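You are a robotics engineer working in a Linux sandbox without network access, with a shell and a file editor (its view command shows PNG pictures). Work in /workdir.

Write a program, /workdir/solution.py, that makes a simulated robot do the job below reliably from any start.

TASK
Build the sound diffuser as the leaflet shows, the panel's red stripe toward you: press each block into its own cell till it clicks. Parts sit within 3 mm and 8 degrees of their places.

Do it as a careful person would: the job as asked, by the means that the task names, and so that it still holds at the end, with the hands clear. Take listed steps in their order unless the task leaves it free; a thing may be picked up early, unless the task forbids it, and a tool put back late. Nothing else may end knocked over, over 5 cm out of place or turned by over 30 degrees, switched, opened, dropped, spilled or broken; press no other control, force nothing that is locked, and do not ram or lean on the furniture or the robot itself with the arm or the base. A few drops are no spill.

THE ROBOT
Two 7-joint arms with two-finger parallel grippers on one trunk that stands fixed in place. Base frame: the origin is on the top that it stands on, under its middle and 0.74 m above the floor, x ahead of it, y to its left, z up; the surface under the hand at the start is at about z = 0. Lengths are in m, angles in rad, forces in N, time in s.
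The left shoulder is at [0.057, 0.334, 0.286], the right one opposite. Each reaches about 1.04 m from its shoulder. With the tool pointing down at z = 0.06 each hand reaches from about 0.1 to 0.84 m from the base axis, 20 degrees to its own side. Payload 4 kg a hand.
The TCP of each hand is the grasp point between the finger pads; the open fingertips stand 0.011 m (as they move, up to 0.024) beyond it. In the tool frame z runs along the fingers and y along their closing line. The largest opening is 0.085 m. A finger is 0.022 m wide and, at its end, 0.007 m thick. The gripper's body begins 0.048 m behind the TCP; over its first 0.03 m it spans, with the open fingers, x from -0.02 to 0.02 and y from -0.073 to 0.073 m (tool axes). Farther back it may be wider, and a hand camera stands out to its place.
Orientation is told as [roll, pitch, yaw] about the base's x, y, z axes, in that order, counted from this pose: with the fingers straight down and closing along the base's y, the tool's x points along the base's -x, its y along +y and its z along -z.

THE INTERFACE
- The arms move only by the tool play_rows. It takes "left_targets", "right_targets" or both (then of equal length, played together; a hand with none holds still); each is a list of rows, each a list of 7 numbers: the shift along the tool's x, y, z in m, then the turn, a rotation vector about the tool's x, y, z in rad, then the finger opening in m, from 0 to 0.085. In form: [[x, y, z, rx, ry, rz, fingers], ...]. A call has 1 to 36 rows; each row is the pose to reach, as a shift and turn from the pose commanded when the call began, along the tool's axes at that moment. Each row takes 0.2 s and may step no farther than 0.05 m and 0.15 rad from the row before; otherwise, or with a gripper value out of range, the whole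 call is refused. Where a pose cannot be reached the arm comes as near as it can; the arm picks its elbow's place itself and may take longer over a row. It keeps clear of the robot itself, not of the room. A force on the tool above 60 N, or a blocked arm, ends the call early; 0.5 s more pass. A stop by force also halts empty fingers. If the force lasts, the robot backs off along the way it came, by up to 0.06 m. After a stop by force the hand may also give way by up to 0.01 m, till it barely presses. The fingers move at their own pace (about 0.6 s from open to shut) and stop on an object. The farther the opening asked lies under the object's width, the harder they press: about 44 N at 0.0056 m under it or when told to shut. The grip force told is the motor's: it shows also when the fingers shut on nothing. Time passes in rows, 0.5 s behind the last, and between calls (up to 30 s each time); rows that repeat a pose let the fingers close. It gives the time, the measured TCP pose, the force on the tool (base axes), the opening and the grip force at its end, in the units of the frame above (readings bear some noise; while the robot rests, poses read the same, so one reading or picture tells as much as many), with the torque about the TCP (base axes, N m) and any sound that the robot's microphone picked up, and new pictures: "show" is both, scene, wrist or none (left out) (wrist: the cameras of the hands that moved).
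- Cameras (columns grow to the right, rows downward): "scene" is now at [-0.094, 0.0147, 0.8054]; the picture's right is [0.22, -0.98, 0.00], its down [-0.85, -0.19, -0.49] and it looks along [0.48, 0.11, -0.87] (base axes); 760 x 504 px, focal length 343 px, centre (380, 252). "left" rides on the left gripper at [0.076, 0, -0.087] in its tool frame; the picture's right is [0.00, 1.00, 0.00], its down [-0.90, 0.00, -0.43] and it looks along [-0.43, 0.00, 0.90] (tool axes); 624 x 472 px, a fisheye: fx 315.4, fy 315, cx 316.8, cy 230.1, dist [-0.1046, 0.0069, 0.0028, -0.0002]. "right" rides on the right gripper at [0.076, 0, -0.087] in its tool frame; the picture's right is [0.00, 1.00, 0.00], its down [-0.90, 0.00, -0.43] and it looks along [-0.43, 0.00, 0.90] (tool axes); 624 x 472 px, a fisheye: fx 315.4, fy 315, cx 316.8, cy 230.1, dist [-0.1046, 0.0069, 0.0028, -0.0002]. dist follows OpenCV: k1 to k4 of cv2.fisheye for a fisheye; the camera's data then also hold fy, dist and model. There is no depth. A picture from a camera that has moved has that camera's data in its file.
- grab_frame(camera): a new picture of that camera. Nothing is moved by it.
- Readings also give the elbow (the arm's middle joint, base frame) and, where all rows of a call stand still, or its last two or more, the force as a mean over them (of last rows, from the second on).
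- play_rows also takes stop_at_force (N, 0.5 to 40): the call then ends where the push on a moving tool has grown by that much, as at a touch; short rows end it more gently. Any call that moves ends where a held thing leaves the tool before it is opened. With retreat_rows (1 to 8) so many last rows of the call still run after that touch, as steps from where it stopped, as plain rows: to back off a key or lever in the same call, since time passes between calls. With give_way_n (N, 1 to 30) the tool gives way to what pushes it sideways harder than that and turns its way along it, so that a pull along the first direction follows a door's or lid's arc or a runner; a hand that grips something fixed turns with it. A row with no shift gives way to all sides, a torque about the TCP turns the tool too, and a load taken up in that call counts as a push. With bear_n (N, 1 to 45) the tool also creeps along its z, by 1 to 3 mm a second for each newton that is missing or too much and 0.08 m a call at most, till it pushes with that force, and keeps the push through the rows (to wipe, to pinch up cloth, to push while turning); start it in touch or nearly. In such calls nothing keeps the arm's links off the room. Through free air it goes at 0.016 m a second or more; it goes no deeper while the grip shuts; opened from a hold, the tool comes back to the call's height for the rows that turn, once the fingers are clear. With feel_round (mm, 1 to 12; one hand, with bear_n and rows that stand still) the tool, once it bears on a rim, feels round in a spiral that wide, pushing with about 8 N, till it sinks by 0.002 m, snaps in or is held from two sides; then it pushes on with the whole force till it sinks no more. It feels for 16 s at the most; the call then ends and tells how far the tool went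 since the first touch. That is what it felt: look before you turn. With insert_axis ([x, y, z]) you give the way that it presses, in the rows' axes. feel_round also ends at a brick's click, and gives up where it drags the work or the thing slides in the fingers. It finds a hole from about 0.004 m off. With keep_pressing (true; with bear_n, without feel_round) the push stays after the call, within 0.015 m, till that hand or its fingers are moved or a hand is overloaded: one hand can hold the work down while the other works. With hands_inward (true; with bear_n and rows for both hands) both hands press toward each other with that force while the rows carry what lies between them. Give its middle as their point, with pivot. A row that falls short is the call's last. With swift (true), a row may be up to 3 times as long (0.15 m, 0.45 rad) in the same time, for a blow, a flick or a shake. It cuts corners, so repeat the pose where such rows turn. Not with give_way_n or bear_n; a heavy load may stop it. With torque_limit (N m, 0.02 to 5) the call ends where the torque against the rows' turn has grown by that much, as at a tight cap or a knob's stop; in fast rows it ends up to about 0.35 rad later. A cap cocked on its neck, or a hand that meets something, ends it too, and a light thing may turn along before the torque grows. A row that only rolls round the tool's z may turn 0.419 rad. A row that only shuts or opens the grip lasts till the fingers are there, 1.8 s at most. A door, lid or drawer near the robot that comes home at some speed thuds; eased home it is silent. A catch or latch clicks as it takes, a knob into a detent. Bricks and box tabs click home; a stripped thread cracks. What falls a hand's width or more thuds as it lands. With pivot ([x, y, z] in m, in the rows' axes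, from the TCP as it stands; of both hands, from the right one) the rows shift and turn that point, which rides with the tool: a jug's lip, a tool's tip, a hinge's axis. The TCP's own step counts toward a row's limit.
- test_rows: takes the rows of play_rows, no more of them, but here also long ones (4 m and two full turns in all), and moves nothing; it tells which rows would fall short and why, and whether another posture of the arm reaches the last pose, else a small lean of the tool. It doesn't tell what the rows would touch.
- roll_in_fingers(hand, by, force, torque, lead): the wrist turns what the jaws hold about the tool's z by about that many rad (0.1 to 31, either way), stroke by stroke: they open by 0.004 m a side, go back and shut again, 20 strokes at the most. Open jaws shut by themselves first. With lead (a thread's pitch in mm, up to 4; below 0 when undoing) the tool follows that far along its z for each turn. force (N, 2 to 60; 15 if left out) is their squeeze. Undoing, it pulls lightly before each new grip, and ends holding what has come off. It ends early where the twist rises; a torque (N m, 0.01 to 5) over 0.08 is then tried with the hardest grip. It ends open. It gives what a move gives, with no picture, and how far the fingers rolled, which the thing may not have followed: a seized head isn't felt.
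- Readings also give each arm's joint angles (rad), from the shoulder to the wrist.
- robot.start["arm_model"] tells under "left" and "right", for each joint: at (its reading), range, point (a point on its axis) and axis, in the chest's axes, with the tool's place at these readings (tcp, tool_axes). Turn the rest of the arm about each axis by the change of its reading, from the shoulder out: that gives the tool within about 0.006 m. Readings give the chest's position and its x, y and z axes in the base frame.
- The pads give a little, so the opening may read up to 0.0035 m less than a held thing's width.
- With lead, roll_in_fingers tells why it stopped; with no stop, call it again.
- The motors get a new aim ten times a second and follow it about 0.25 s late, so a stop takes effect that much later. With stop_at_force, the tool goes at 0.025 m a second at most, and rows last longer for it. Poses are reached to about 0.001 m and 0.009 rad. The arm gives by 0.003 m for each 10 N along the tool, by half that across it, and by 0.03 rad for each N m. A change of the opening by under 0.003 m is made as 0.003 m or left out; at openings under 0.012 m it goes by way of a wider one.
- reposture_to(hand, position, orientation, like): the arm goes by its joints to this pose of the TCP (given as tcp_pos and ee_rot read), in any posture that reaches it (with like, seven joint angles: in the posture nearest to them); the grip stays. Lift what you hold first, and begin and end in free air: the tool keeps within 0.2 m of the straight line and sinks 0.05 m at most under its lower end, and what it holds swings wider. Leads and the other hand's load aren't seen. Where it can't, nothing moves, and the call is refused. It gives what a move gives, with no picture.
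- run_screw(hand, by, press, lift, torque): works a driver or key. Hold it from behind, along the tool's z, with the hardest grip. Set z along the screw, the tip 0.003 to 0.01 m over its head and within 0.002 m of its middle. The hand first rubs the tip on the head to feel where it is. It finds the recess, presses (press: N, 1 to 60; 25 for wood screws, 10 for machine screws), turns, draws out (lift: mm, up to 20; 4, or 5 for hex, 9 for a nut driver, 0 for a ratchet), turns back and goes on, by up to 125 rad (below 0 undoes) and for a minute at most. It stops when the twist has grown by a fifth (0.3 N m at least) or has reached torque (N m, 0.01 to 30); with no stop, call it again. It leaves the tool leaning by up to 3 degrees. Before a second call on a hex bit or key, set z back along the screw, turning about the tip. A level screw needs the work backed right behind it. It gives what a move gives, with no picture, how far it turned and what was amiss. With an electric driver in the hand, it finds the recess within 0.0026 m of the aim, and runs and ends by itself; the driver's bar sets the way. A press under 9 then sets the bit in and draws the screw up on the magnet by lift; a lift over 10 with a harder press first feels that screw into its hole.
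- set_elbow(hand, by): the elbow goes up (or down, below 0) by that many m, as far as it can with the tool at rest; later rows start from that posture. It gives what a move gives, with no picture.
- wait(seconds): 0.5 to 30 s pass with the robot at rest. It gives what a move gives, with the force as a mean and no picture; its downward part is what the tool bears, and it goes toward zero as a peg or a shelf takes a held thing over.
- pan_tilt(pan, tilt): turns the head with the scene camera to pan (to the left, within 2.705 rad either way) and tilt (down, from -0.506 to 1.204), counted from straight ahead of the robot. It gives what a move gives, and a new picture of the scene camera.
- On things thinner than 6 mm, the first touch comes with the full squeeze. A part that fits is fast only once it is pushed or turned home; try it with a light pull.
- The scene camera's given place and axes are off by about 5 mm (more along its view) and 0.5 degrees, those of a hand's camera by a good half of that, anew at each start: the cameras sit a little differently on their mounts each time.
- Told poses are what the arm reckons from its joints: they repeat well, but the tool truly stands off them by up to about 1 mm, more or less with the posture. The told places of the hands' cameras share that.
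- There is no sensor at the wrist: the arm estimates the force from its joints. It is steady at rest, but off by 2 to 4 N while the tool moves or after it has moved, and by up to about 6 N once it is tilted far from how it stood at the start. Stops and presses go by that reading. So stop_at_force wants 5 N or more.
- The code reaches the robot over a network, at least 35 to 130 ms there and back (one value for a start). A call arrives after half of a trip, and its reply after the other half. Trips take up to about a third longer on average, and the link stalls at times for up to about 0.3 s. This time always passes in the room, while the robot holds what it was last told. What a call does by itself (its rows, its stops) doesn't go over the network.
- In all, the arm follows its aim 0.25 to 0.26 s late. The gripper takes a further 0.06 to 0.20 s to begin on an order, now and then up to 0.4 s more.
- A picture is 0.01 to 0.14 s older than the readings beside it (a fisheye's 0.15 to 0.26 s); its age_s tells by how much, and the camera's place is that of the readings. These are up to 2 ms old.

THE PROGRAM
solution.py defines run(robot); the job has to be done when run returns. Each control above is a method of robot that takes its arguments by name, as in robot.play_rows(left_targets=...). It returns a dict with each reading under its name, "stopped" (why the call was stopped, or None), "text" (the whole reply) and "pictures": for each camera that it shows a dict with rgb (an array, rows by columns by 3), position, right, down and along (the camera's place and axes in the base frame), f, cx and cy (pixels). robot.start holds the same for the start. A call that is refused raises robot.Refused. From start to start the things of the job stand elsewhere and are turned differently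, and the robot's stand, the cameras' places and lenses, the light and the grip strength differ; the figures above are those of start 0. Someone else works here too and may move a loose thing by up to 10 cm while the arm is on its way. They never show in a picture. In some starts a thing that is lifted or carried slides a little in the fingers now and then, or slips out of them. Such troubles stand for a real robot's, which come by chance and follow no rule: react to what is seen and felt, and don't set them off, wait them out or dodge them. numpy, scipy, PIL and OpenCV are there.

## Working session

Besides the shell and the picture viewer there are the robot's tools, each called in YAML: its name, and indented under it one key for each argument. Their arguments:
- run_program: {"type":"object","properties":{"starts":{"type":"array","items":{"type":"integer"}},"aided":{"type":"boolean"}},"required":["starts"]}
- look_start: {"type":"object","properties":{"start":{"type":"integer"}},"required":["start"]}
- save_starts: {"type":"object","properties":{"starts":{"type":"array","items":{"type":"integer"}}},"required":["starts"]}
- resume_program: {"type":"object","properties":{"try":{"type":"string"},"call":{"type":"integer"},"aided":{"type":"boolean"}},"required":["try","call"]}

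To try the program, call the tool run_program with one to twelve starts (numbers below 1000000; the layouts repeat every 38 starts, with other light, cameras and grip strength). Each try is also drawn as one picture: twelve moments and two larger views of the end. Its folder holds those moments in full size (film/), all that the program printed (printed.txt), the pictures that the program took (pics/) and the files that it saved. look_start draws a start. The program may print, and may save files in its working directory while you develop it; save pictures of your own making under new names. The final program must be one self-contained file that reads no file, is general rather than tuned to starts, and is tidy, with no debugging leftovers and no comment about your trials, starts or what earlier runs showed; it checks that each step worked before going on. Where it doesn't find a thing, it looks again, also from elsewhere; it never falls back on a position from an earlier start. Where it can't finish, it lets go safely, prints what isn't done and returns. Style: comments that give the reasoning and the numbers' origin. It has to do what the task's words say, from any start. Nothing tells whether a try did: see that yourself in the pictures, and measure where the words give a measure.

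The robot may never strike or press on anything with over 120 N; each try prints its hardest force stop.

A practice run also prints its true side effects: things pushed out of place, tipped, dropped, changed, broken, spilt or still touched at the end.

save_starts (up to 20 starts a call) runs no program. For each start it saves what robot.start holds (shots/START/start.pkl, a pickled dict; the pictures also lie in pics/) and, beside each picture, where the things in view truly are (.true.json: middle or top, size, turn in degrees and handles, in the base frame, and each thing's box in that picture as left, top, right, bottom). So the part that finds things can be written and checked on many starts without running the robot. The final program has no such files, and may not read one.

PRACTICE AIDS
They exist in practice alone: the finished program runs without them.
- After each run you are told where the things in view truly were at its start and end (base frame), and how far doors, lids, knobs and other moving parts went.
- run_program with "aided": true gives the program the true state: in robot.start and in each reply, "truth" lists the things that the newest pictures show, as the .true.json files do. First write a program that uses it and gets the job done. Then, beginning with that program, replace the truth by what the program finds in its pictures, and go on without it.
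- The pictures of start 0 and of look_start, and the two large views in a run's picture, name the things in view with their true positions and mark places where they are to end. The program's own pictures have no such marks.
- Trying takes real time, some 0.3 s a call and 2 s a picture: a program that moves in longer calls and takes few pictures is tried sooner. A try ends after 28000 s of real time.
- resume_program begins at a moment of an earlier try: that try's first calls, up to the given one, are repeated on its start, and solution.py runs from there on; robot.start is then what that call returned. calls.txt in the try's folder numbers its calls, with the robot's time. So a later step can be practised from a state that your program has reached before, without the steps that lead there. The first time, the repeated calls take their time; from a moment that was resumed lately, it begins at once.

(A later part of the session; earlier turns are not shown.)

```bash
cd /workdir; cat > dev/mini.py <<'E'
import numpy as np, pickle, cv2
from scipy.spatial.transform import Rotation as Rot
R0=np.diag([-1.,1,-1])
def rpy(r,p,y): return Rot.from_euler('xyz',[r,p,y]).as_matrix()@R0
class A:
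    def __init__(s,robot):
        s.r=robot; s.last=robot.start; s.P={};s.R={};s.g={}
        for h in('left','right'): s.sync(h); s.g[h]=min(0.085,s.last[h+'_gripper_width'])
        s.n=0
    def sync(s,h):
        s.P[h]=np.array(s.last[h+'_tcp_pos']); s.R[h]=rpy(*s.last[h+'_ee_rot'])
    def go(s,h,p,R=None,g=None,step=0.04,rs=0.13,hold=1,**k):
        p=np.array(p,float); R=s.R[h] if R is None else R; g=s.g[h] if g is None else g
        d=s.R[h].T@(p-s.P[h]); w=Rot.from_matrix(s.R[h].T@R).as_rotvec()
        n=int(max(1,np.ceil(np.linalg.norm(d)/step),np.ceil(np.linalg.norm(w)/rs)))
        rows=[list(d*i/n)+list(w*i/n)+[g] for i in range(1,n+1)]
        rows+=[rows[-1]]*hold
        k.setdefault('show','none')
        s.last=s.r.play_rows(**{h+'_targets':rows},**k); s.g[h]=g
        s.P[h]=p;s.R[h]=R
        e=np.linalg.norm(np.array(s.last[h+'_tcp_pos'])-p)
        print('go',h,np.round(p,4),'err %.4f'%e,s.last['stopped'],s.last[h+'_ft_force'],s.last[h+'_gripper_width'],s.last[h+'_joint angles'])
        if s.last['stopped']: print(s.last['text']); s.sync(h)
        return s.last
    def pic(s,c,name=None):
        r=s.r.grab_frame(camera=c); p=r['pictures'][c]
        pickle.dump((p,{k:v for k,v in s.last.items() if k!='pictures'}),open(f'p{s.n:02d}_{name or c}.pkl','wb')); s.n+=1
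        return p
E
cat dev/mini.py > solution.py; cat >> solution.py <<'E'
def run(robot):
    a=A(robot)
    print(robot.start.get('truth'))
    a.go('right',[0.25,-0.45,0.35])
    a.go('left',[0.3,0.45,0.35])
    r=robot.pan_tilt(pan=0.0,tilt=1.0); print(r['text'])
    a.pic('scene')
    a.go('left',[0.42,0.0,0.16]); a.pic('left')
    a.go('left',[0.47,0.0,0.13],rpy(0,0.3,0)); a.pic('left')
    a.go('left',[0.42,0.05,0.10],rpy(0,0,-1.57)); a.pic('left')
    a.go('left',[0.62,0.05,0.2],rpy(0,-0.3,-1.57)); a.pic('left')
    a.go('left',[0.62,-0.05,0.17],rpy(0,-0.5,-1.57)); a.pic('left')
    a.go('left',[0.62,0.05,0.25],rpy(0,0,0)); a.pic('left')
    a.go('left',[0.3,0.05,0.25],rpy(0,0.3,0)); a.pic('left')
    a.pic('scene')
E
```

```text
(no output)
```

run_program:
  starts: [0]
  aided: true

```text
start 0: the program ran to its end; ended at 26 s after 19 calls; force stops 0; side effects: none; picture: runs/004_start0/film.png
truly, at the start (base frame, m): white diffuser block middle [0.258, 0.112, 0.024], turned -48.0 degrees; white diffuser block middle [0.207, 0.014, 0.024], turned 20.0 degrees; white diffuser block middle [0.241, 0.221, 0.015], turned -117.0 degrees; white diffuser block middle [0.612, 0.07, 0.024], turned -168.0 degrees; white diffuser block middle [0.728, 0.126, 0.024], turned -16.0 degrees; yellow diffuser block middle [0.812, -0.027, 0.019], turned 123.0 degrees; yellow diffuser block middle [0.064, 0.122, 0.027], turned -180.0 degrees; yellow diffuser block middle [0.116, 0.06, 0.028], turned 86.0 degrees; yellow diffuser block middle [0.6, 0.173, 0.019], turned -171.0 degrees; teal diffuser block middle [0.367, 0.151, 0.025], turned 90.0 degrees; teal diffuser block middle [0.74, 0.014, 0.028], turned -2.0 degrees; teal diffuser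 block middle [0.532, 0.143, 0.026], turned 90.0 degrees; teal diffuser block middle [0.445, -0.148, 0.028], turned -86.0 degrees; brown diffuser block middle [0.105, -0.1, 0.062], turned -180.0 degrees; brown diffuser block middle [0.166, -0.119, 0.028], turned -102.0 degrees; brown diffuser block middle [0.666, -0.1, 0.062], turned -179.0 degrees
truly, at the end (base frame, m): white diffuser block middle [0.258, 0.112, 0.024], turned -48.0 degrees; white diffuser block middle [0.207, 0.014, 0.024], turned 20.0 degrees; white diffuser block middle [0.241, 0.221, 0.015], turned -117.0 degrees; white diffuser block middle [0.612, 0.07, 0.024], turned -168.0 degrees; white diffuser block middle [0.728, 0.126, 0.024], turned -16.0 degrees; yellow diffuser block middle [0.064, 0.122, 0.027], turned -180.0 degrees; yellow diffuser block middle [0.116, 0.06, 0.028], turned 86.0 degrees; yellow diffuser block middle [0.6, 0.173, 0.019], turned -171.0 degrees; teal diffuser block middle [0.367, 0.151, 0.025], turned 90.0 degrees; teal diffuser block middle [0.74, 0.014, 0.028], turned -2.0 degrees; teal diffuser block middle [0.532, 0.143, 0.026], turned 90.0 degrees; teal diffuser block middle [0.445, -0.148, 0.028], turned -86.0 degrees; brown diffuser block middle [0.105, -0.1, 0.062], turned -180.0 degrees; brown diffuser block middle [0.166, -0.119, 0.028], turned -102.0 degrees; brown diffuser block middle [0.735, -0.1, 0.062], turned 176.0 degrees; diffuser panel middle [0.42, -0.01, 0.024], turned -180.0 degrees
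], 'size': [0.038, 0.038, 0.08], 'yaw': 90.0, 'tilt': 81, 'foot_top_z': [0.0, 0.052]}, {'name': 'teal diffuser block', 'centre': [0.445, -0.148, 0.028], 'size': [0.038, 0.038, 0.08], 'yaw': -86.0, 'tilt': 90, 'foot_top_z': [0.009, 0.047]}, {'name': 'brown diffuser block', 'centre': [0.105, -0.1, 0.062], 'size': [0.038, 0.038, 0.105], 'yaw': -180.0, 'tilt': 0, 'foot_top_z': [0.009, 0.114]}, {'name': 'brown diffuser block', 'centre': [0.166, -0.119, 0.028], 'size': [0.038, 0.038, 0.105], 'yaw': -102.0, 'tilt': 90, 'foot_top_z': [0.009, 0.047]}, {'name': 'brown diffuser block', 'centre': [0.666, -0.1, 0.062], 'size': [0.038, 0.038, 0.105], 'yaw': -179.0, 'tilt': 0, 'foot_top_z': [0.009, 0.114]}]
go right [ 0.25 -0.45  0.35] err 0.0007 None [0.5, 0.3, 1.4] 0.0851 [0.974, -0.562, 0.85, 1.923, 0.41, 1.607, 2.95]
go left [0.3  0.45 0.35] err 0.0008 None [-0.5, -0.6, -0.1] 0.0851 [-1.644, 0.703, -2.089, 1.794, 0.604, 1.714, 2.67]
t: 8.0
left_tcp_pos: [0.3002, 0.4498, 0.3492]
left_ee_rot: [0.002, 0.002, 0.002]
left_ft_force: [-0.2, -0.5, -0.1]
left_wrist_torque: [0.13, -0.17, 0.09]
left_gripper_width: 0.0851
left_grip_force: 0.1
left_joint angles: [-1.641, 0.702, -2.087, 1.794, 0.604, 1.714, 2.669]
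left_elbow: [0.0259, 0.596, 0.611]
right_tcp_pos: [0.2497, -0.4495, 0.3498]
right_ee_rot: [0.002, 0.0, -0.002]
right_ft_force: [0.4, 0.2, 1.3]
right_wrist_torque: [-0.32, 0.29, 0.09]
right_gripper_width: 0.0851
right_grip_force: 0.0
right_joint angles: [0.972, -0.56, 0.848, 1.923, 0.408, 1.607, 2.95]
right_elbow: [-0.0571, -0.5149, 0.6449]
chest position: [0.0001, -0.0, 0.2859]
chest axes: [[1.0, 0.0, 0.0], [0.0, 1.0, 0.0], [0.0, 0.0, 1.0]]
head pan, tilt: [0.0, 1.002]
go left [0.42 0.   0.16] err 0.0008 None [0.8, 2.7, 0.7] 0.0851 [0.183, 0.799, -1.004, 1.557, 0.709, 1.189, 1.815]
go left [0.47 0.   0.13] err 0.0010 None [-2.8, 2.4, 0.2] 0.0851 [0.176, 1.066, -1.002, 1.145, 0.593, 1.482, 2.103]
go left [0.42 0.05 0.1 ] err 0.0008 None [-1.1, -0.1, -0.9] 0.0851 [-0.054, 1.197, -1.496, 1.749, 1.216, 1.433, 3.06]
go left [0.62 0.05 0.2 ] err 0.1821 None [0.3, 0.9, -0.7] 0.0851 [0.009, 1.607, -2.053, 1.651, 1.571, 1.998, 3.065]
go left [ 0.62 -0.05  0.17] err 0.1893 None [-0.2, 1.1, -0.8] 0.0851 [-0.003, 1.592, -1.909, 1.653, 1.574, 1.749, 3.058]
go left [0.62 0.05 0.25] err 0.1720 None [-0.5, 2.5, -0.3] 0.0851 [0.183, 0.984, -1.253, 1.337, 0.984, 1.772, 1.756]
go left [0.3  0.05 0.25] err 0.1719 None [-0.7, 2.2, -1.9] 0.0851 [0.323, 0.855, -1.41, 1.855, 0.48, 1.45, 1.164]
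```

```bash
cd /workdir; ls -R runs/004_start0; cat runs/004_start0/calls.txt | cut -c1-200; cat > dev/view.py <<'E'
import sys,pickle,glob,cv2,numpy as np
d=sys.argv[1]; idx=[int(i) for i in sys.argv[2].split(',')]; sc=float(sys.argv[3]) if len(sys.argv)>3 else 1
F=sorted(glob.glob(d+'/pics/*.png'))
ims=[cv2.resize(cv2.imread(F[i]),(int(624*sc),int(472*sc)),interpolation=cv2.INTER_CUBIC) for i in idx]
for im,i in zip(ims,idx): cv2.putText(im,F[i].split('/')[-1],(5,20),0,0.6,(0,255,255),2)
n=int(sys.argv[4]) if len(sys.argv)>4 else 2
while len(ims)%n: ims.append(np.zeros_like(ims[0]))
cv2.imwrite('/workdir/dev/v.jpg',np.vstack([np.hstack(ims[i:i+n]) for i in range(0,len(ims),n)]),[1,92])
E
```

```text
runs/004_start0:
calls.txt
film
film.png
p00_scene.pkl
p01_left.pkl
p02_left.pkl
p03_left.pkl
p04_left.pkl
p05_left.pkl
p06_left.pkl
p07_left.pkl
p08_scene.pkl
pics
printed.txt
solution.py

runs/004_start0/film:
00_0s.png
01_7s.png
02_7s.png
03_8s.png
04_8s.png
05_13s.png
06_13s.png
07_18s.png
08_26s.png
09_26s.png
10_26s.png
11_26s.png

runs/004_start0/pics:
000_left.json
000_left.png
000_right.json
000_right.png
000_scene.json
000_scene.png
004_scene.json
004_scene.png
005_scene.json
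005_scene.png
007_left.json
007_left.png
009_left.json
009_left.png
012_left.json
012_left.png
015_left.json
015_left.png
017_left.json
017_left.png
019_left.json
019_left.png
022_left.json
022_left.png
023_scene.json
023_scene.png
1 4.3 s play_rows
2 6.5 s play_rows
3 8.0 s pan_tilt
4 8.1 s grab_frame
5 11.5 s play_rows
6 11.6 s grab_frame
7 13.1 s play_rows
8 13.2 s grab_frame
9 16.6 s play_rows
10 16.7 s grab_frame
11 18.3 s play_rows
12 18.5 s grab_frame
13 19.5 s play_rows
14 19.6 s grab_frame
15 23.1 s play_rows
16 23.2 s grab_frame
17 25.6 s play_rows
18 25.7 s grab_frame
19 25.9 s grab_frame
```

```bash
cd /workdir; python3 dev/view.py runs/004_start0 5,6,7,8,9,10 1.3
```

```text
(no output)
```

View /workdir/dev/v.jpg

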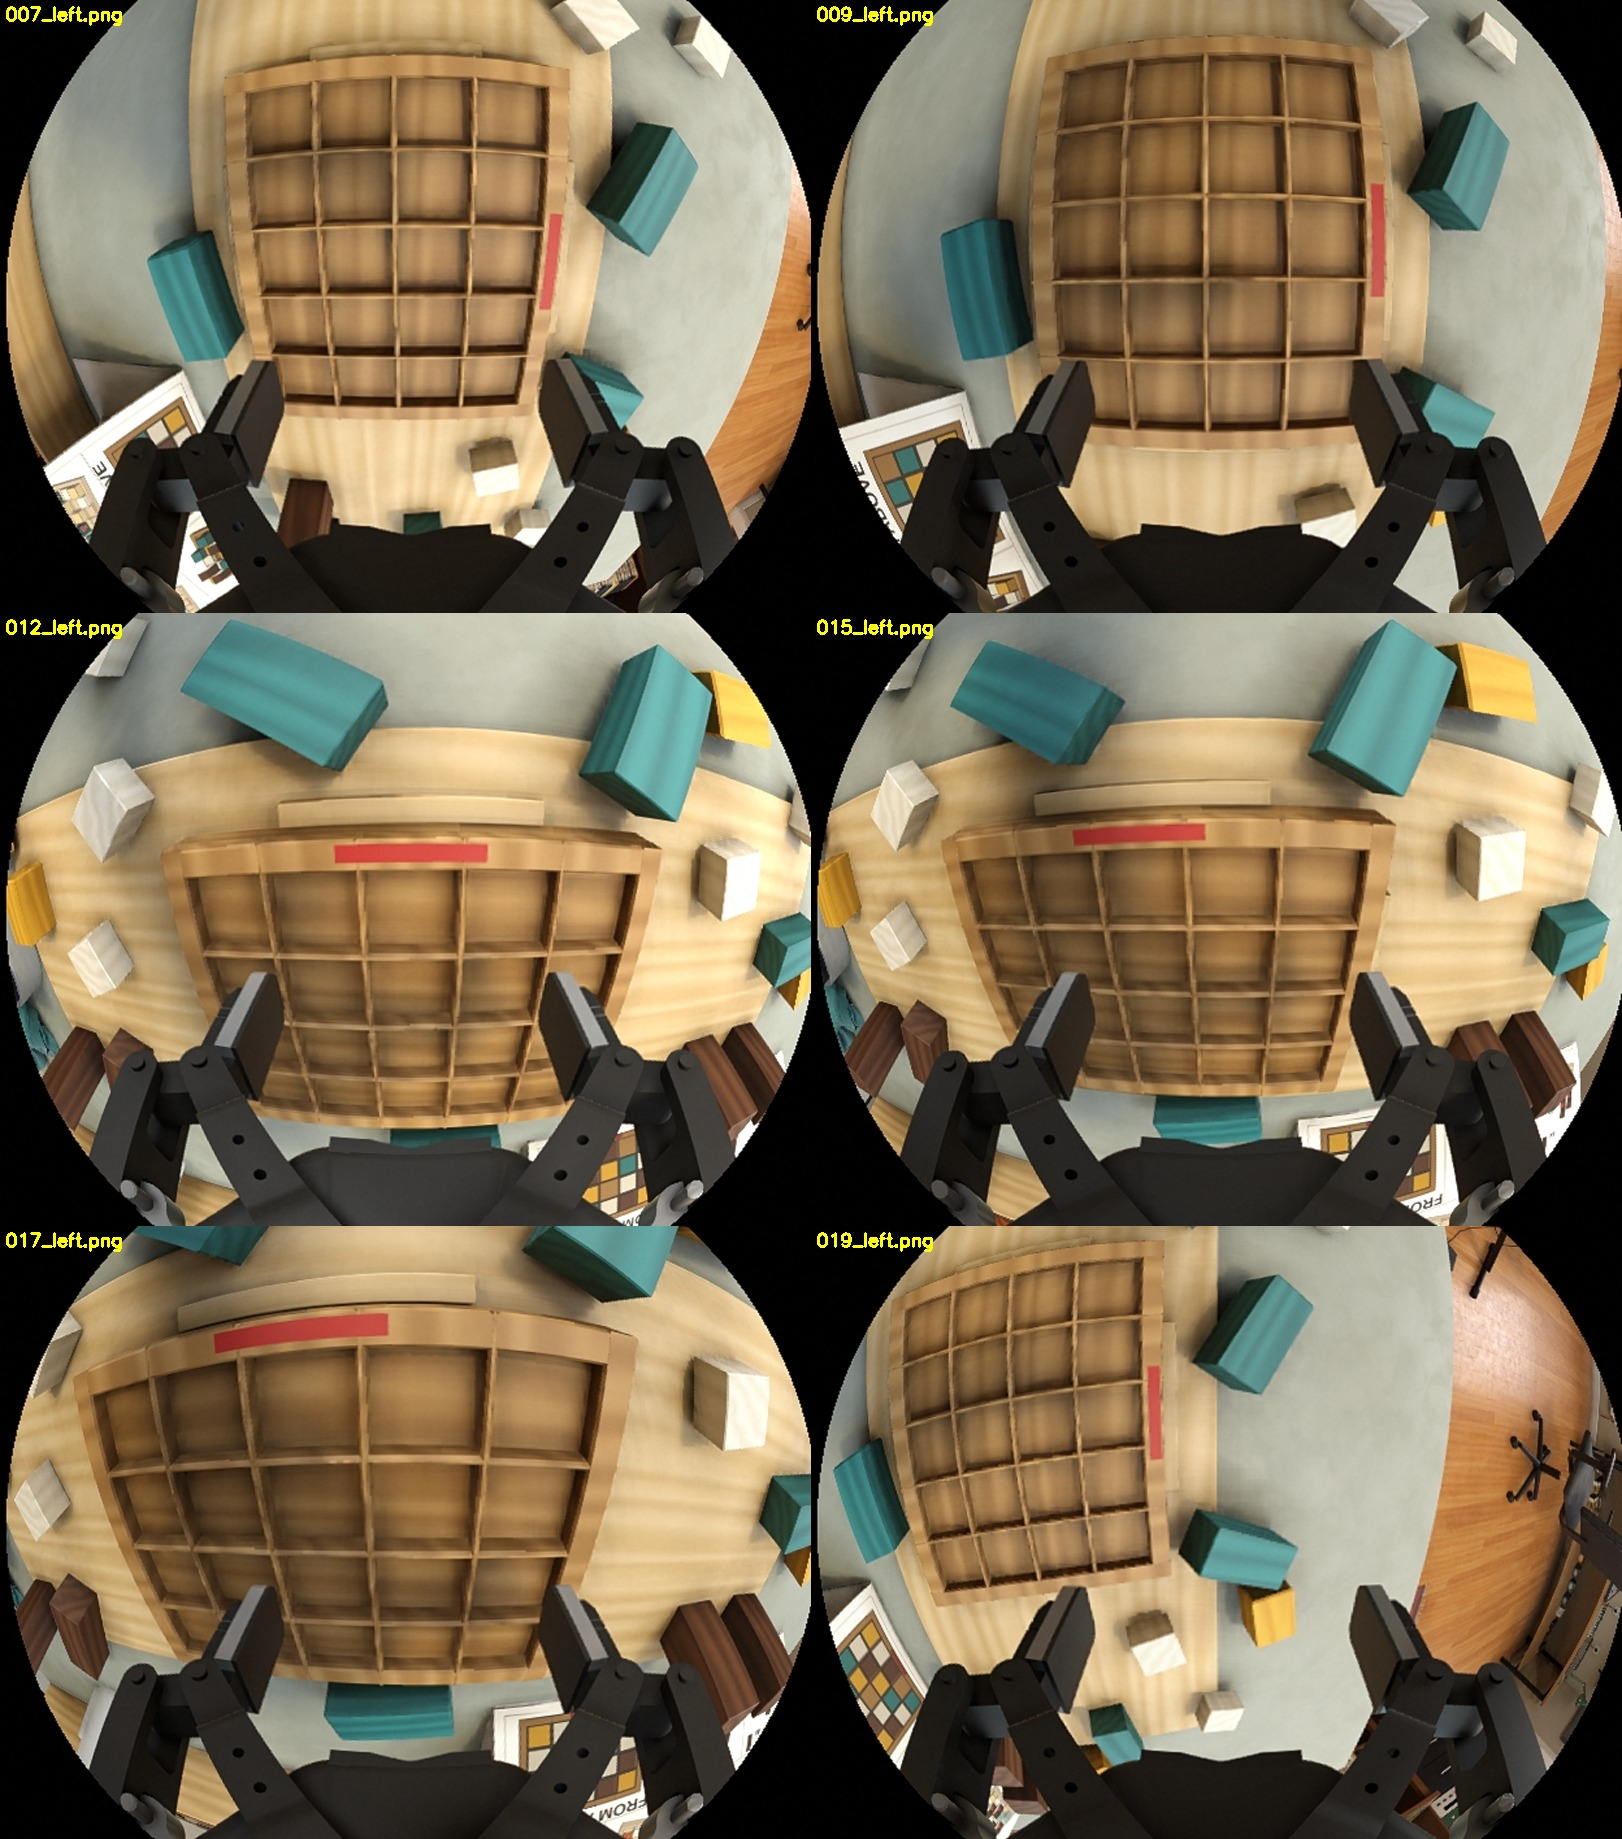

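```bash
cd /workdir; cat dev/mini.py > solution.py; cat >> solution.py <<'E'
def run(robot):
    a=A(robot)
    a.go('left',[0.3,0.45,0.35])
    a.go('right',[0.45,0.0,0.35])
    a.go('right',[0.62,0.0,0.3],rpy(0,0,-1.57)); a.pic('right')
    a.go('right',[0.62,-0.02,0.22],rpy(0,-0.5,-1.57)); a.pic('right')
    a.go('right',[0.62,-0.10,0.22],rpy(0,-0.8,-1.57)); a.pic('right')
    a.go('right',[0.56,-0.12,0.15],rpy(0,-0.6,-1.57)); a.pic('right')
    r=robot.test_rows(right_targets=[[0,0,-0.3,0,0,0,0.085],[0,0,-0.6,0,0,0,0.085],[0,0,-1.6,0,0,0,0.085]]); print(r)
    print(a.last.get('truth'))
E
```

```text
(no output)
```

run_program:
  starts: [0,2]
  aided: true

```text
start 0: the program crashed; ended at 13 s after 11 calls; force stops 0; side effects: none; picture: runs/005_start0/film.png
truly, at the start (base frame, m): white diffuser block middle [0.258, 0.112, 0.024], turned -48.0 degrees; white diffuser block middle [0.207, 0.014, 0.024], turned 20.0 degrees; white diffuser block middle [0.241, 0.221, 0.015], turned -117.0 degrees; white diffuser block middle [0.612, 0.07, 0.024], turned -168.0 degrees; white diffuser block middle [0.728, 0.126, 0.024], turned -16.0 degrees; yellow diffuser block middle [0.812, -0.027, 0.019], turned 123.0 degrees; yellow diffuser block middle [0.064, 0.122, 0.027], turned -180.0 degrees; yellow diffuser block middle [0.116, 0.06, 0.028], turned 86.0 degrees; yellow diffuser block middle [0.6, 0.173, 0.019], turned -171.0 degrees; teal diffuser block middle [0.367, 0.151, 0.025], turned 90.0 degrees; teal diffuser block middle [0.74, 0.014, 0.028], turned -2.0 degrees; teal diffuser block middle [0.532, 0.143, 0.026], turned 90.0 degrees; teal diffuser block middle [0.445, -0.148, 0.028], turned -86.0 degrees; brown diffuser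 block middle [0.105, -0.1, 0.062], turned -180.0 degrees; brown diffuser block middle [0.166, -0.119, 0.028], turned -102.0 degrees; brown diffuser block middle [0.666, -0.1, 0.062], turned -179.0 degrees
truly, at the end (base frame, m): white diffuser block middle [0.258, 0.112, 0.024], turned -48.0 degrees; white diffuser block middle [0.207, 0.014, 0.024], turned 20.0 degrees; white diffuser block middle [0.241, 0.221, 0.015], turned -117.0 degrees; white diffuser block middle [0.612, 0.07, 0.024], turned -168.0 degrees; white diffuser block middle [0.728, 0.126, 0.024], turned -16.0 degrees; yellow diffuser block middle [0.812, -0.027, 0.019], turned 123.0 degrees; yellow diffuser block middle [0.064, 0.122, 0.027], turned -180.0 degrees; yellow diffuser block middle [0.116, 0.06, 0.028], turned 86.0 degrees; yellow diffuser block middle [0.6, 0.173, 0.019], turned -171.0 degrees; teal diffuser block middle [0.367, 0.151, 0.025], turned 90.0 degrees; teal diffuser block middle [0.74, 0.014, 0.028], turned -2.0 degrees; teal diffuser block middle [0.532, 0.143, 0.026], turned 90.0 degrees; teal diffuser block middle [0.445, -0.148, 0.028], turned -86.0 degrees; brown diffuser block middle [0.105, -0.1, 0.062], turned -180.0 degrees; brown diffuser block middle [0.166, -0.119, 0.028], turned -102.0 degrees; brown diffuser block middle [0.666, -0.1, 0.062], turned -179.0 degrees
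go left [0.3  0.45 0.35] err 0.0004 None [0.4, 0.8, -1.2] 0.0851 [-1.642, 0.703, -2.089, 1.794, 0.602, 1.716, 2.669]
go right [0.45 0.   0.35] err 0.0002 None [0.5, 0.6, -0.1] 0.0851 [0.319, 0.59, -0.784, 1.061, 0.405, 1.632, 2.155]
go right [0.62 0.   0.3 ] err 0.0007 None [0.4, 0.4, -0.1] 0.0851 [0.475, 0.993, -0.379, 0.305, 0.323, 1.862, 0.981]
go right [ 0.62 -0.02  0.22] err 0.0401 None [-0.3, -0.4, 0.9] 0.0851 [0.609, 1.178, -0.232, 0.035, 0.456, 2.053, 1.045]
go right [ 0.62 -0.1   0.22] err 0.0216 None [-0.2, -0.4, 0.7] 0.0851 [0.602, 1.093, -0.117, 0.408, 0.571, 1.944, 1.028]
go right [ 0.56 -0.12  0.15] err 0.0338 None [-1.0, -0.8, 1.7] 0.0851 [0.499, 0.85, -0.225, 1.094, 0.443, 1.445, 0.792]
Traceback (most recent call last):
  File "solution.py", line 37, in run
    r=robot.test_rows(right_targets=[[0,0,-0.3,0,0,0,0.085],[0,0,-0.6,0,0,0,0.085],[0,0,-1.6,0,0,0,0.085]]); print(r)
Refused: -1.6 is not a number from -1.5 to 1.5

start 2: the program crashed; ended at 13 s after 11 calls; force stops 0; side effects: none; picture: runs/005_start2/film.png
truly, at the start (base frame, m): white diffuser block middle [0.156, 0.234, 0.015], turned -1.0 degrees; white diffuser block middle [0.145, 0.017, 0.024], turned 95.0 degrees; white diffuser block middle [0.347, 0.191, 0.015], turned -172.0 degrees; white diffuser block middle [0.83, 0.052, 0.015], turned -174.0 degrees; white diffuser block middle [0.813, -0.019, 0.015], turned -55.0 degrees; yellow diffuser block middle [0.812, 0.123, 0.019], turned -121.0 degrees; yellow diffuser block middle [0.103, 0.072, 0.028], turned -51.0 degrees; yellow diffuser block middle [0.179, 0.171, 0.019], turned 92.0 degrees; yellow diffuser block middle [0.624, 0.049, 0.028], turned -155.0 degrees; teal diffuser block middle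 [0.299, 0.141, 0.025], turned 90.0 degrees; teal diffuser block middle [0.576, 0.181, 0.019], turned -38.0 degrees; teal diffuser block middle [0.653, 0.156, 0.019], turned -176.0 degrees; teal diffuser block middle [0.597, -0.1, 0.049], turned -178.0 degrees; brown diffuser block middle [0.105, -0.1, 0.062], turned -180.0 degrees; brown diffuser block middle [0.232, -0.099, 0.028], turned -91.0 degrees; brown diffuser block middle [0.666, -0.1, 0.062], turned -179.0 degrees
truly, at the end (base frame, m): white diffuser block middle [0.156, 0.234, 0.015], turned -1.0 degrees; white diffuser block middle [0.145, 0.017, 0.024], turned 95.0 degrees; white diffuser block middle [0.347, 0.191, 0.015], turned -172.0 degrees; white diffuser block middle [0.83, 0.052, 0.015], turned -174.0 degrees; white diffuser block middle [0.813, -0.019, 0.015], turned -55.0 degrees; yellow diffuser block middle [0.812, 0.123, 0.019], turned -121.0 degrees; yellow diffuser block middle [0.103, 0.072, 0.028], turned -51.0 degrees; yellow diffuser block middle [0.179, 0.171, 0.019], turned 92.0 degrees; yellow diffuser block middle [0.624, 0.049, 0.028], turned -155.0 degrees; teal diffuser block middle [0.299, 0.141, 0.025], turned 90.0 degrees; teal diffuser block middle [0.576, 0.181, 0.019], turned -38.0 degrees; teal diffuser block middle [0.653, 0.156, 0.019], turned -176.0 degrees; teal diffuser block middle [0.597, -0.1, 0.049], turned -178.0 degrees; brown diffuser block middle [0.105, -0.1, 0.062], turned -180.0 degrees; brown diffuser block middle [0.232, -0.099, 0.028], turned -91.0 degrees; brown diffuser block middle [0.666, -0.1, 0.062], turned -179.0 degrees
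go left [0.3  0.45 0.35] err 0.0005 None [0.3, -0.5, 3.4] 0.0851 [-1.836, 0.515, -1.993, 1.792, 0.466, 1.574, 2.932]
go right [0.45 0.   0.35] err 0.0003 None [-0.6, -1.1, -0.5] 0.0851 [0.414, 0.543, -0.559, 1.065, 0.278, 1.602, 2.248]
go right [0.62 0.   0.3 ] err 0.0008 None [2.1, 1.4, -0.3] 0.0851 [0.501, 0.979, -0.192, 0.319, 0.164, 1.848, 1.005]
go right [ 0.62 -0.02  0.22] err 0.0400 None [1.0, 0.2, 0.0] 0.0851 [0.611, 1.176, -0.099, 0.033, 0.325, 2.056, 1.049]
go right [ 0.62 -0.1   0.22] err 0.0216 None [-1.1, -0.3, -0.3] 0.0851 [0.627, 1.096, 0.019, 0.394, 0.457, 1.941, 1.059]
go right [ 0.56 -0.12  0.15] err 0.0335 None [-0.6, -0.1, -1.8] 0.0851 [0.567, 0.834, -0.08, 1.105, 0.349, 1.414, 0.852]
Traceback (most recent call last):
  File "solution.py", line 37, in run
    r=robot.test_rows(right_targets=[[0,0,-0.3,0,0,0,0.085],[0,0,-0.6,0,0,0,0.085],[0,0,-1.6,0,0,0,0.085]]); print(r)
Refused: -1.6 is not a number from -1.5 to 1.5
```

```bash
cd /workdir; python3 - <<'E'
import cv2,glob,numpy as np
ims=[]
for s in (0,2):
    F=sorted(glob.glob(f'runs/005_start{s}/pics/*right.png'))
    for f in (F[2],F[3]):
        im=cv2.imread(f)[::-1,::-1]
        ims.append(cv2.resize(im,None,fx=1.5,fy=1.5,interpolation=cv2.INTER_CUBIC))
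cv2.imwrite('dev/v.jpg',np.vstack([np.hstack(ims[:2]),np.hstack(ims[2:])]),[1,92])
E
```

```text
(no output)
```

View /workdir/dev/v.jpg

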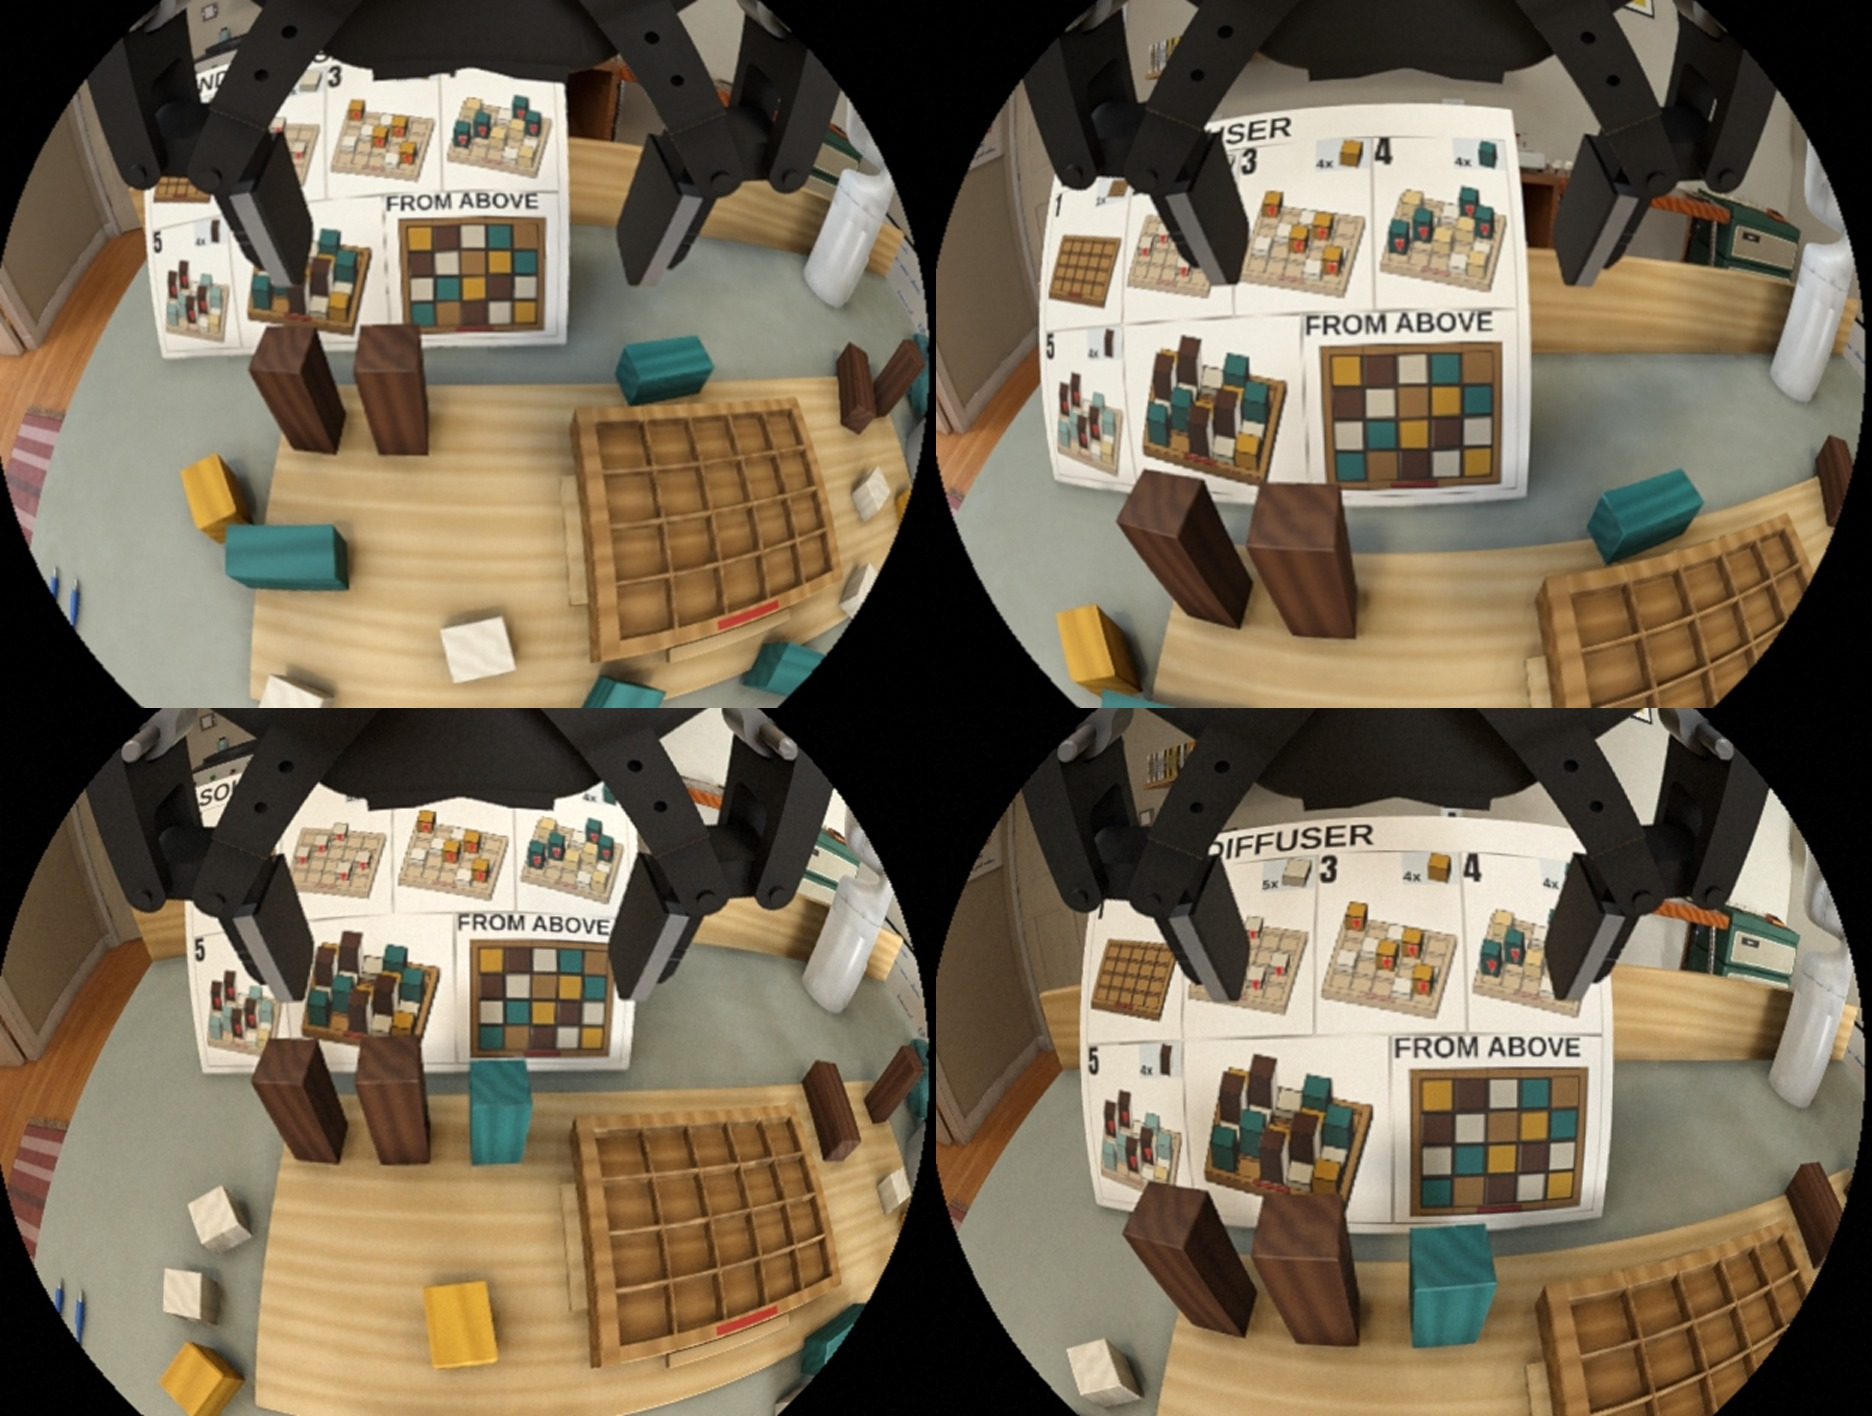

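```bash
cd /workdir; python3 -c "
import cv2; im=cv2.imread('runs/005_start0/film.png'); print(im.shape); print(cv2.imread('runs/005_start0/film/00_0s.png').shape)"; ls runs/005_start0/film
```

```text
(1000, 1280, 3)
(400, 640, 3)
00_0s.png
01_0s.png
02_8s.png
03_8s.png
04_8s.png
05_8s.png
06_13s.png
07_13s.png
08_13s.png
09_13s.png
10_13s.png
11_13s.png
```

View /workdir/runs/005_start0/film.png

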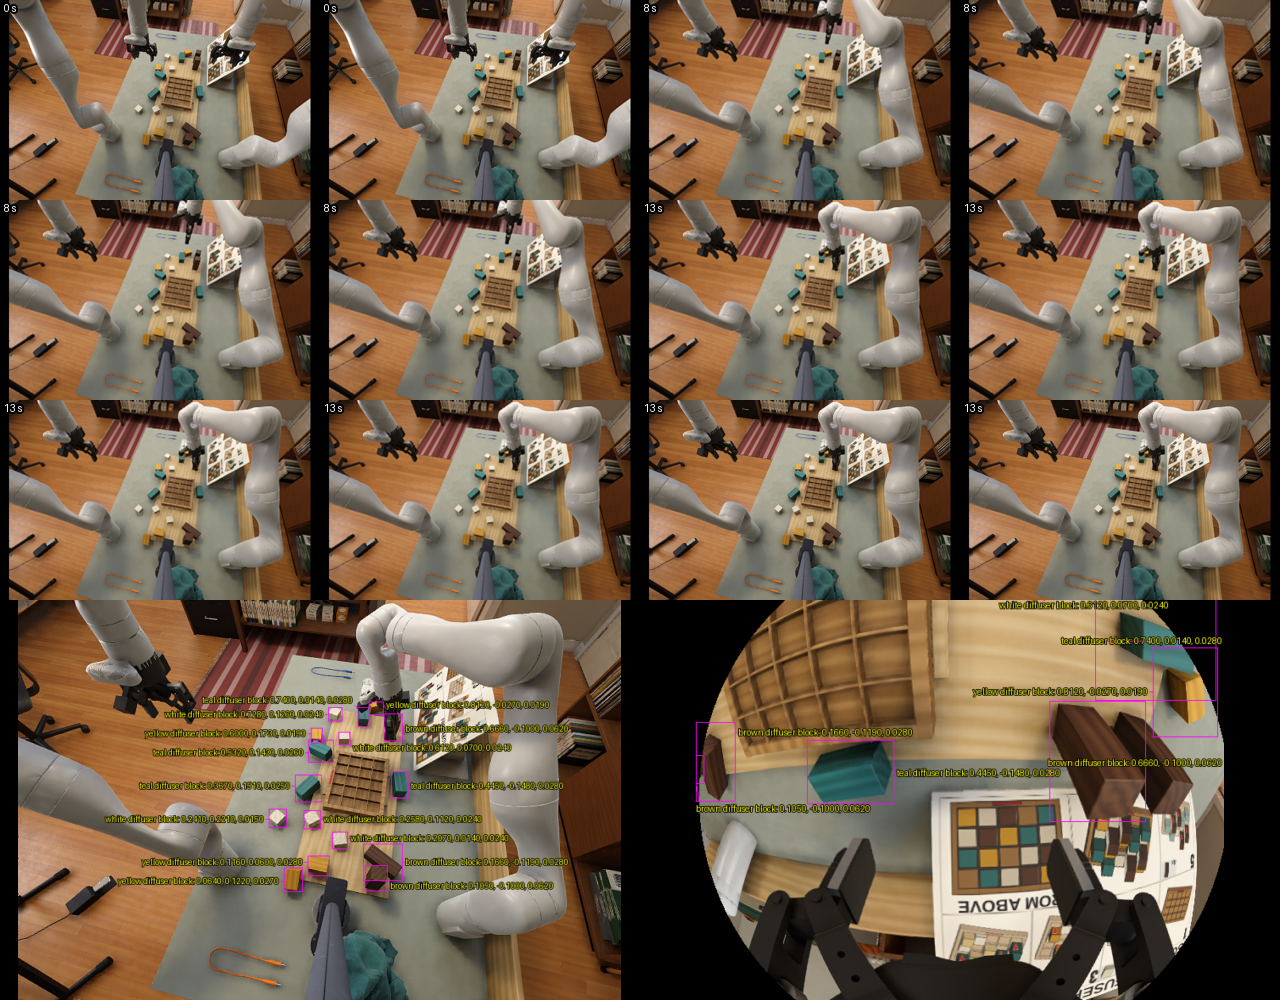

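```bash
cd /workdir; cat >> dev/mini.py <<'E'
def look_R(cam_to, up):
    """tool rotation whose camera looks along cam_to with tool -x roughly toward up"""
    a=np.array(cam_to,float);a/=np.linalg.norm(a)
    d=np.array(up,float);d-=a*(d@a);d/=np.linalg.norm(d)   # picture's down
    r=np.cross(d,a)
    C=np.array([[0,1,0],[-0.9031,0,-0.4294],[-0.4294,0,0.9031]]).T
    return np.stack([r,d,a],1)@C.T
def rep(a,h,p,R,like=None):
    e=Rot.from_matrix(R@R0.T).as_euler('xyz')
    k={} if like is None else {'like':list(like)}
    try:
        a.last=a.r.reposture_to(hand=h,position=list(p),orientation=list(e),**k); a.sync(h)
        print('rep',h,a.last['t'],a.last[h+'_tcp_pos'],a.last[h+'_joint angles'],a.last['stopped'])
    except a.r.Refused as x: print('refused',x)
E
cat dev/mini.py > solution.py; cat >> solution.py <<'E'
def run(robot):
    a=A(robot)
    a.go('right',[0.42,-0.1,0.35])
    a.go('left',[0.42,0.3,0.35])
    rep(a,'left',[0.42,0.2,0.45],look_R([0,-1,0],[0,0,1])); a.pic('left')
    a.go('right',a.P['right'],rpy(0,0,-1.57)); a.pic('left')
    a.go('right',a.P['right'],g=0.04,hold=4); a.pic('left')
    a.go('right',a.P['right'],g=0.0,hold=4); a.pic('left')
    a.go('right',a.P['right'],rpy(0,0,0)); a.pic('left')
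    a.go('right',[0.3,-0.45,0.35],rpy(0,0,0),g=0.085)
    rep(a,'left',[0.30,0.15,0.25],look_R([-1,-0.4,-0.3],[0,0,-1])); a.pic('left')
    rep(a,'left',[0.15,0.2,0.25],look_R([-0.5,-1,-0.6],[0,0,-1])); a.pic('left')
    rep(a,'left',[0.35,0.0,0.2],look_R([-1,0,-0.3],[0,0,-1])); a.pic('left')
    rep(a,'left',[0.35,-0.1,0.25],look_R([1,-0.4,-0.3],[0,0,1])); a.pic('left')
    rep(a,'left',[0.42,0.3,0.35],rpy(0,0,0))
    for p in ([0.42,0.3,1.3],[0.05,0.1,0.05],[0.1,0.0,0.05],[0.9,0.0,0.05]):
        d=a.R['left'].T@(np.array(p)-a.P['left'])
        r=robot.test_rows(left_targets=[list(d*[1,1,0])+[0,0,0,0.085],list(d)+[0,0,0,0.085]]); print({k:v for k,v in r.items()})
E
```

```text
(no output)
```

run_program:
  starts: [0]

```text
start 0: the program ran to its end; ended at 51 s after 26 calls; force stops 0; side effects: none; picture: runs/006_start0/film.png
truly, at the start (base frame, m): white diffuser block middle [0.258, 0.112, 0.024], turned -48.0 degrees; white diffuser block middle [0.207, 0.014, 0.024], turned 20.0 degrees; white diffuser block middle [0.241, 0.221, 0.015], turned -117.0 degrees; white diffuser block middle [0.612, 0.07, 0.024], turned -168.0 degrees; white diffuser block middle [0.728, 0.126, 0.024], turned -16.0 degrees; yellow diffuser block middle [0.812, -0.027, 0.019], turned 123.0 degrees; yellow diffuser block middle [0.064, 0.122, 0.027], turned -180.0 degrees; yellow diffuser block middle [0.116, 0.06, 0.028], turned 86.0 degrees; yellow diffuser block middle [0.6, 0.173, 0.019], turned -171.0 degrees; teal diffuser block middle [0.367, 0.151, 0.025], turned 90.0 degrees; teal diffuser block middle [0.74, 0.014, 0.028], turned -2.0 degrees; teal diffuser block middle [0.532, 0.143, 0.026], turned 90.0 degrees; teal diffuser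 block middle [0.445, -0.148, 0.028], turned -86.0 degrees; brown diffuser block middle [0.105, -0.1, 0.062], turned -180.0 degrees; brown diffuser block middle [0.166, -0.119, 0.028], turned -102.0 degrees; brown diffuser block middle [0.666, -0.1, 0.062], turned -179.0 degrees
truly, at the end (base frame, m): white diffuser block middle [0.258, 0.112, 0.024], turned -48.0 degrees; white diffuser block middle [0.207, 0.014, 0.024], turned 20.0 degrees; white diffuser block middle [0.241, 0.221, 0.015], turned -117.0 degrees; white diffuser block middle [0.612, 0.07, 0.024], turned -168.0 degrees; white diffuser block middle [0.728, 0.126, 0.024], turned -16.0 degrees; yellow diffuser block middle [0.812, -0.027, 0.019], turned 123.0 degrees; yellow diffuser block middle [0.064, 0.122, 0.027], turned -180.0 degrees; yellow diffuser block middle [0.116, 0.06, 0.028], turned 86.0 degrees; yellow diffuser block middle [0.6, 0.173, 0.019], turned -171.0 degrees; teal diffuser block middle [0.367, 0.151, 0.025], turned 90.0 degrees; teal diffuser block middle [0.74, 0.014, 0.028], turned -2.0 degrees; teal diffuser block middle [0.532, 0.143, 0.026], turned 90.0 degrees; teal diffuser block middle [0.445, -0.148, 0.028], turned -86.0 degrees; brown diffuser block middle [0.105, -0.1, 0.062], turned -180.0 degrees; brown diffuser block middle [0.166, -0.119, 0.028], turned -102.0 degrees; brown diffuser block middle [0.666, -0.1, 0.062], turned -179.0 degrees
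8, 0.517, -1.567, 1.566, 0.517, 1.574, 2.484]
rep left 13.9 [0.4197, 0.2001, 0.4501] [-0.723, 0.258, -0.415, 1.695, -0.944, 1.653, -1.122] None
go right [ 0.42 -0.1   0.35] err 0.0004 None [0.4, -0.3, 0.5] 0.0851 [0.209, 0.316, -0.506, 1.384, 0.15, 1.478, 0.862]
go right [ 0.42 -0.1   0.35] err 0.0003 None [0.4, -0.2, 0.3] 0.0403 [0.208, 0.316, -0.506, 1.384, 0.15, 1.478, 0.864]
go right [ 0.42 -0.1   0.35] err 0.0003 None [0.3, -0.2, 0.4] 0.0 [0.208, 0.316, -0.506, 1.384, 0.15, 1.478, 0.864]
go right [ 0.42 -0.1   0.35] err 0.0001 None [-0.8, 0.8, -0.5] 0.0 [0.012, 0.382, -0.831, 1.374, 0.276, 1.506, 2.318]
go right [ 0.3  -0.45  0.35] err 0.0003 None [0.5, 1.4, 0.0] 0.0847 [-1.588, 0.757, -2.122, 1.791, 0.635, 1.766, 2.597]
refused it found no way there; nothing moved
rep left 39.9 [0.1498, 0.1999, 0.2496] [-1.339, 1.349, -1.203, 2.416, -0.086, 1.004, 2.025] None
refused it found no way there; nothing moved
rep left 46.1 [0.3501, -0.1001, 0.2497] [-0.972, -0.648, -1.859, 2.037, -0.215, 0.209, 2.538] None
rep left 50.9 [0.4198, 0.3003, 0.3499] [-0.922, 0.469, -1.517, 1.569, 0.468, 1.543, 2.546] None
{'stopped': None, 'text': 'left hand would fall short: row 2 (row 2: joint 6 at its end (1 is at the shoulder); short by 0.769 m and 0.0 rad; no clear posture reaches the last pose from here)', 'left hand would fall short': 'row 2 (row 2: joint 6 at its end (1 is at the shoulder); short by 0.769 m and 0.0 rad; no clear posture reaches the last pose from here)', 'pictures': {}}
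{'stopped': None, 'text': 'every row is in reach', 'every row is in reach': '', 'pictures': {}}
{'stopped': None, 'text': "left hand would fall short: row 2 (row 2: the arm would meet the robot's body; short by 0.005 m and 0.0 rad; no clear posture reaches the last pose from here; it does with the tool turned by [-0.262, 0.0, 0.0] rad about the base axes)", 'left hand would fall short': "row 2 (row 2: the arm would meet the robot's body; short by 0.005 m and 0.0 rad; no clear posture reaches the last pose from here; it does with the tool turned by [-0.262, 0.0, 0.0] rad about the base axes)", 'pictures': {}}
{'stopped': None, 'text': 'left hand would fall short: row 1, 2 (row 1: joint 6 at its end (1 is at the shoulder); short by 0.277 m and 0.0 rad; no clear posture reaches the last pose from here)', 'left hand would fall short': 'row 1, 2 (row 1: joint 6 at its end (1 is at the shoulder); short by 0.277 m and 0.0 rad; no clear posture reaches the last pose from here)', 'pictures': {}}
```

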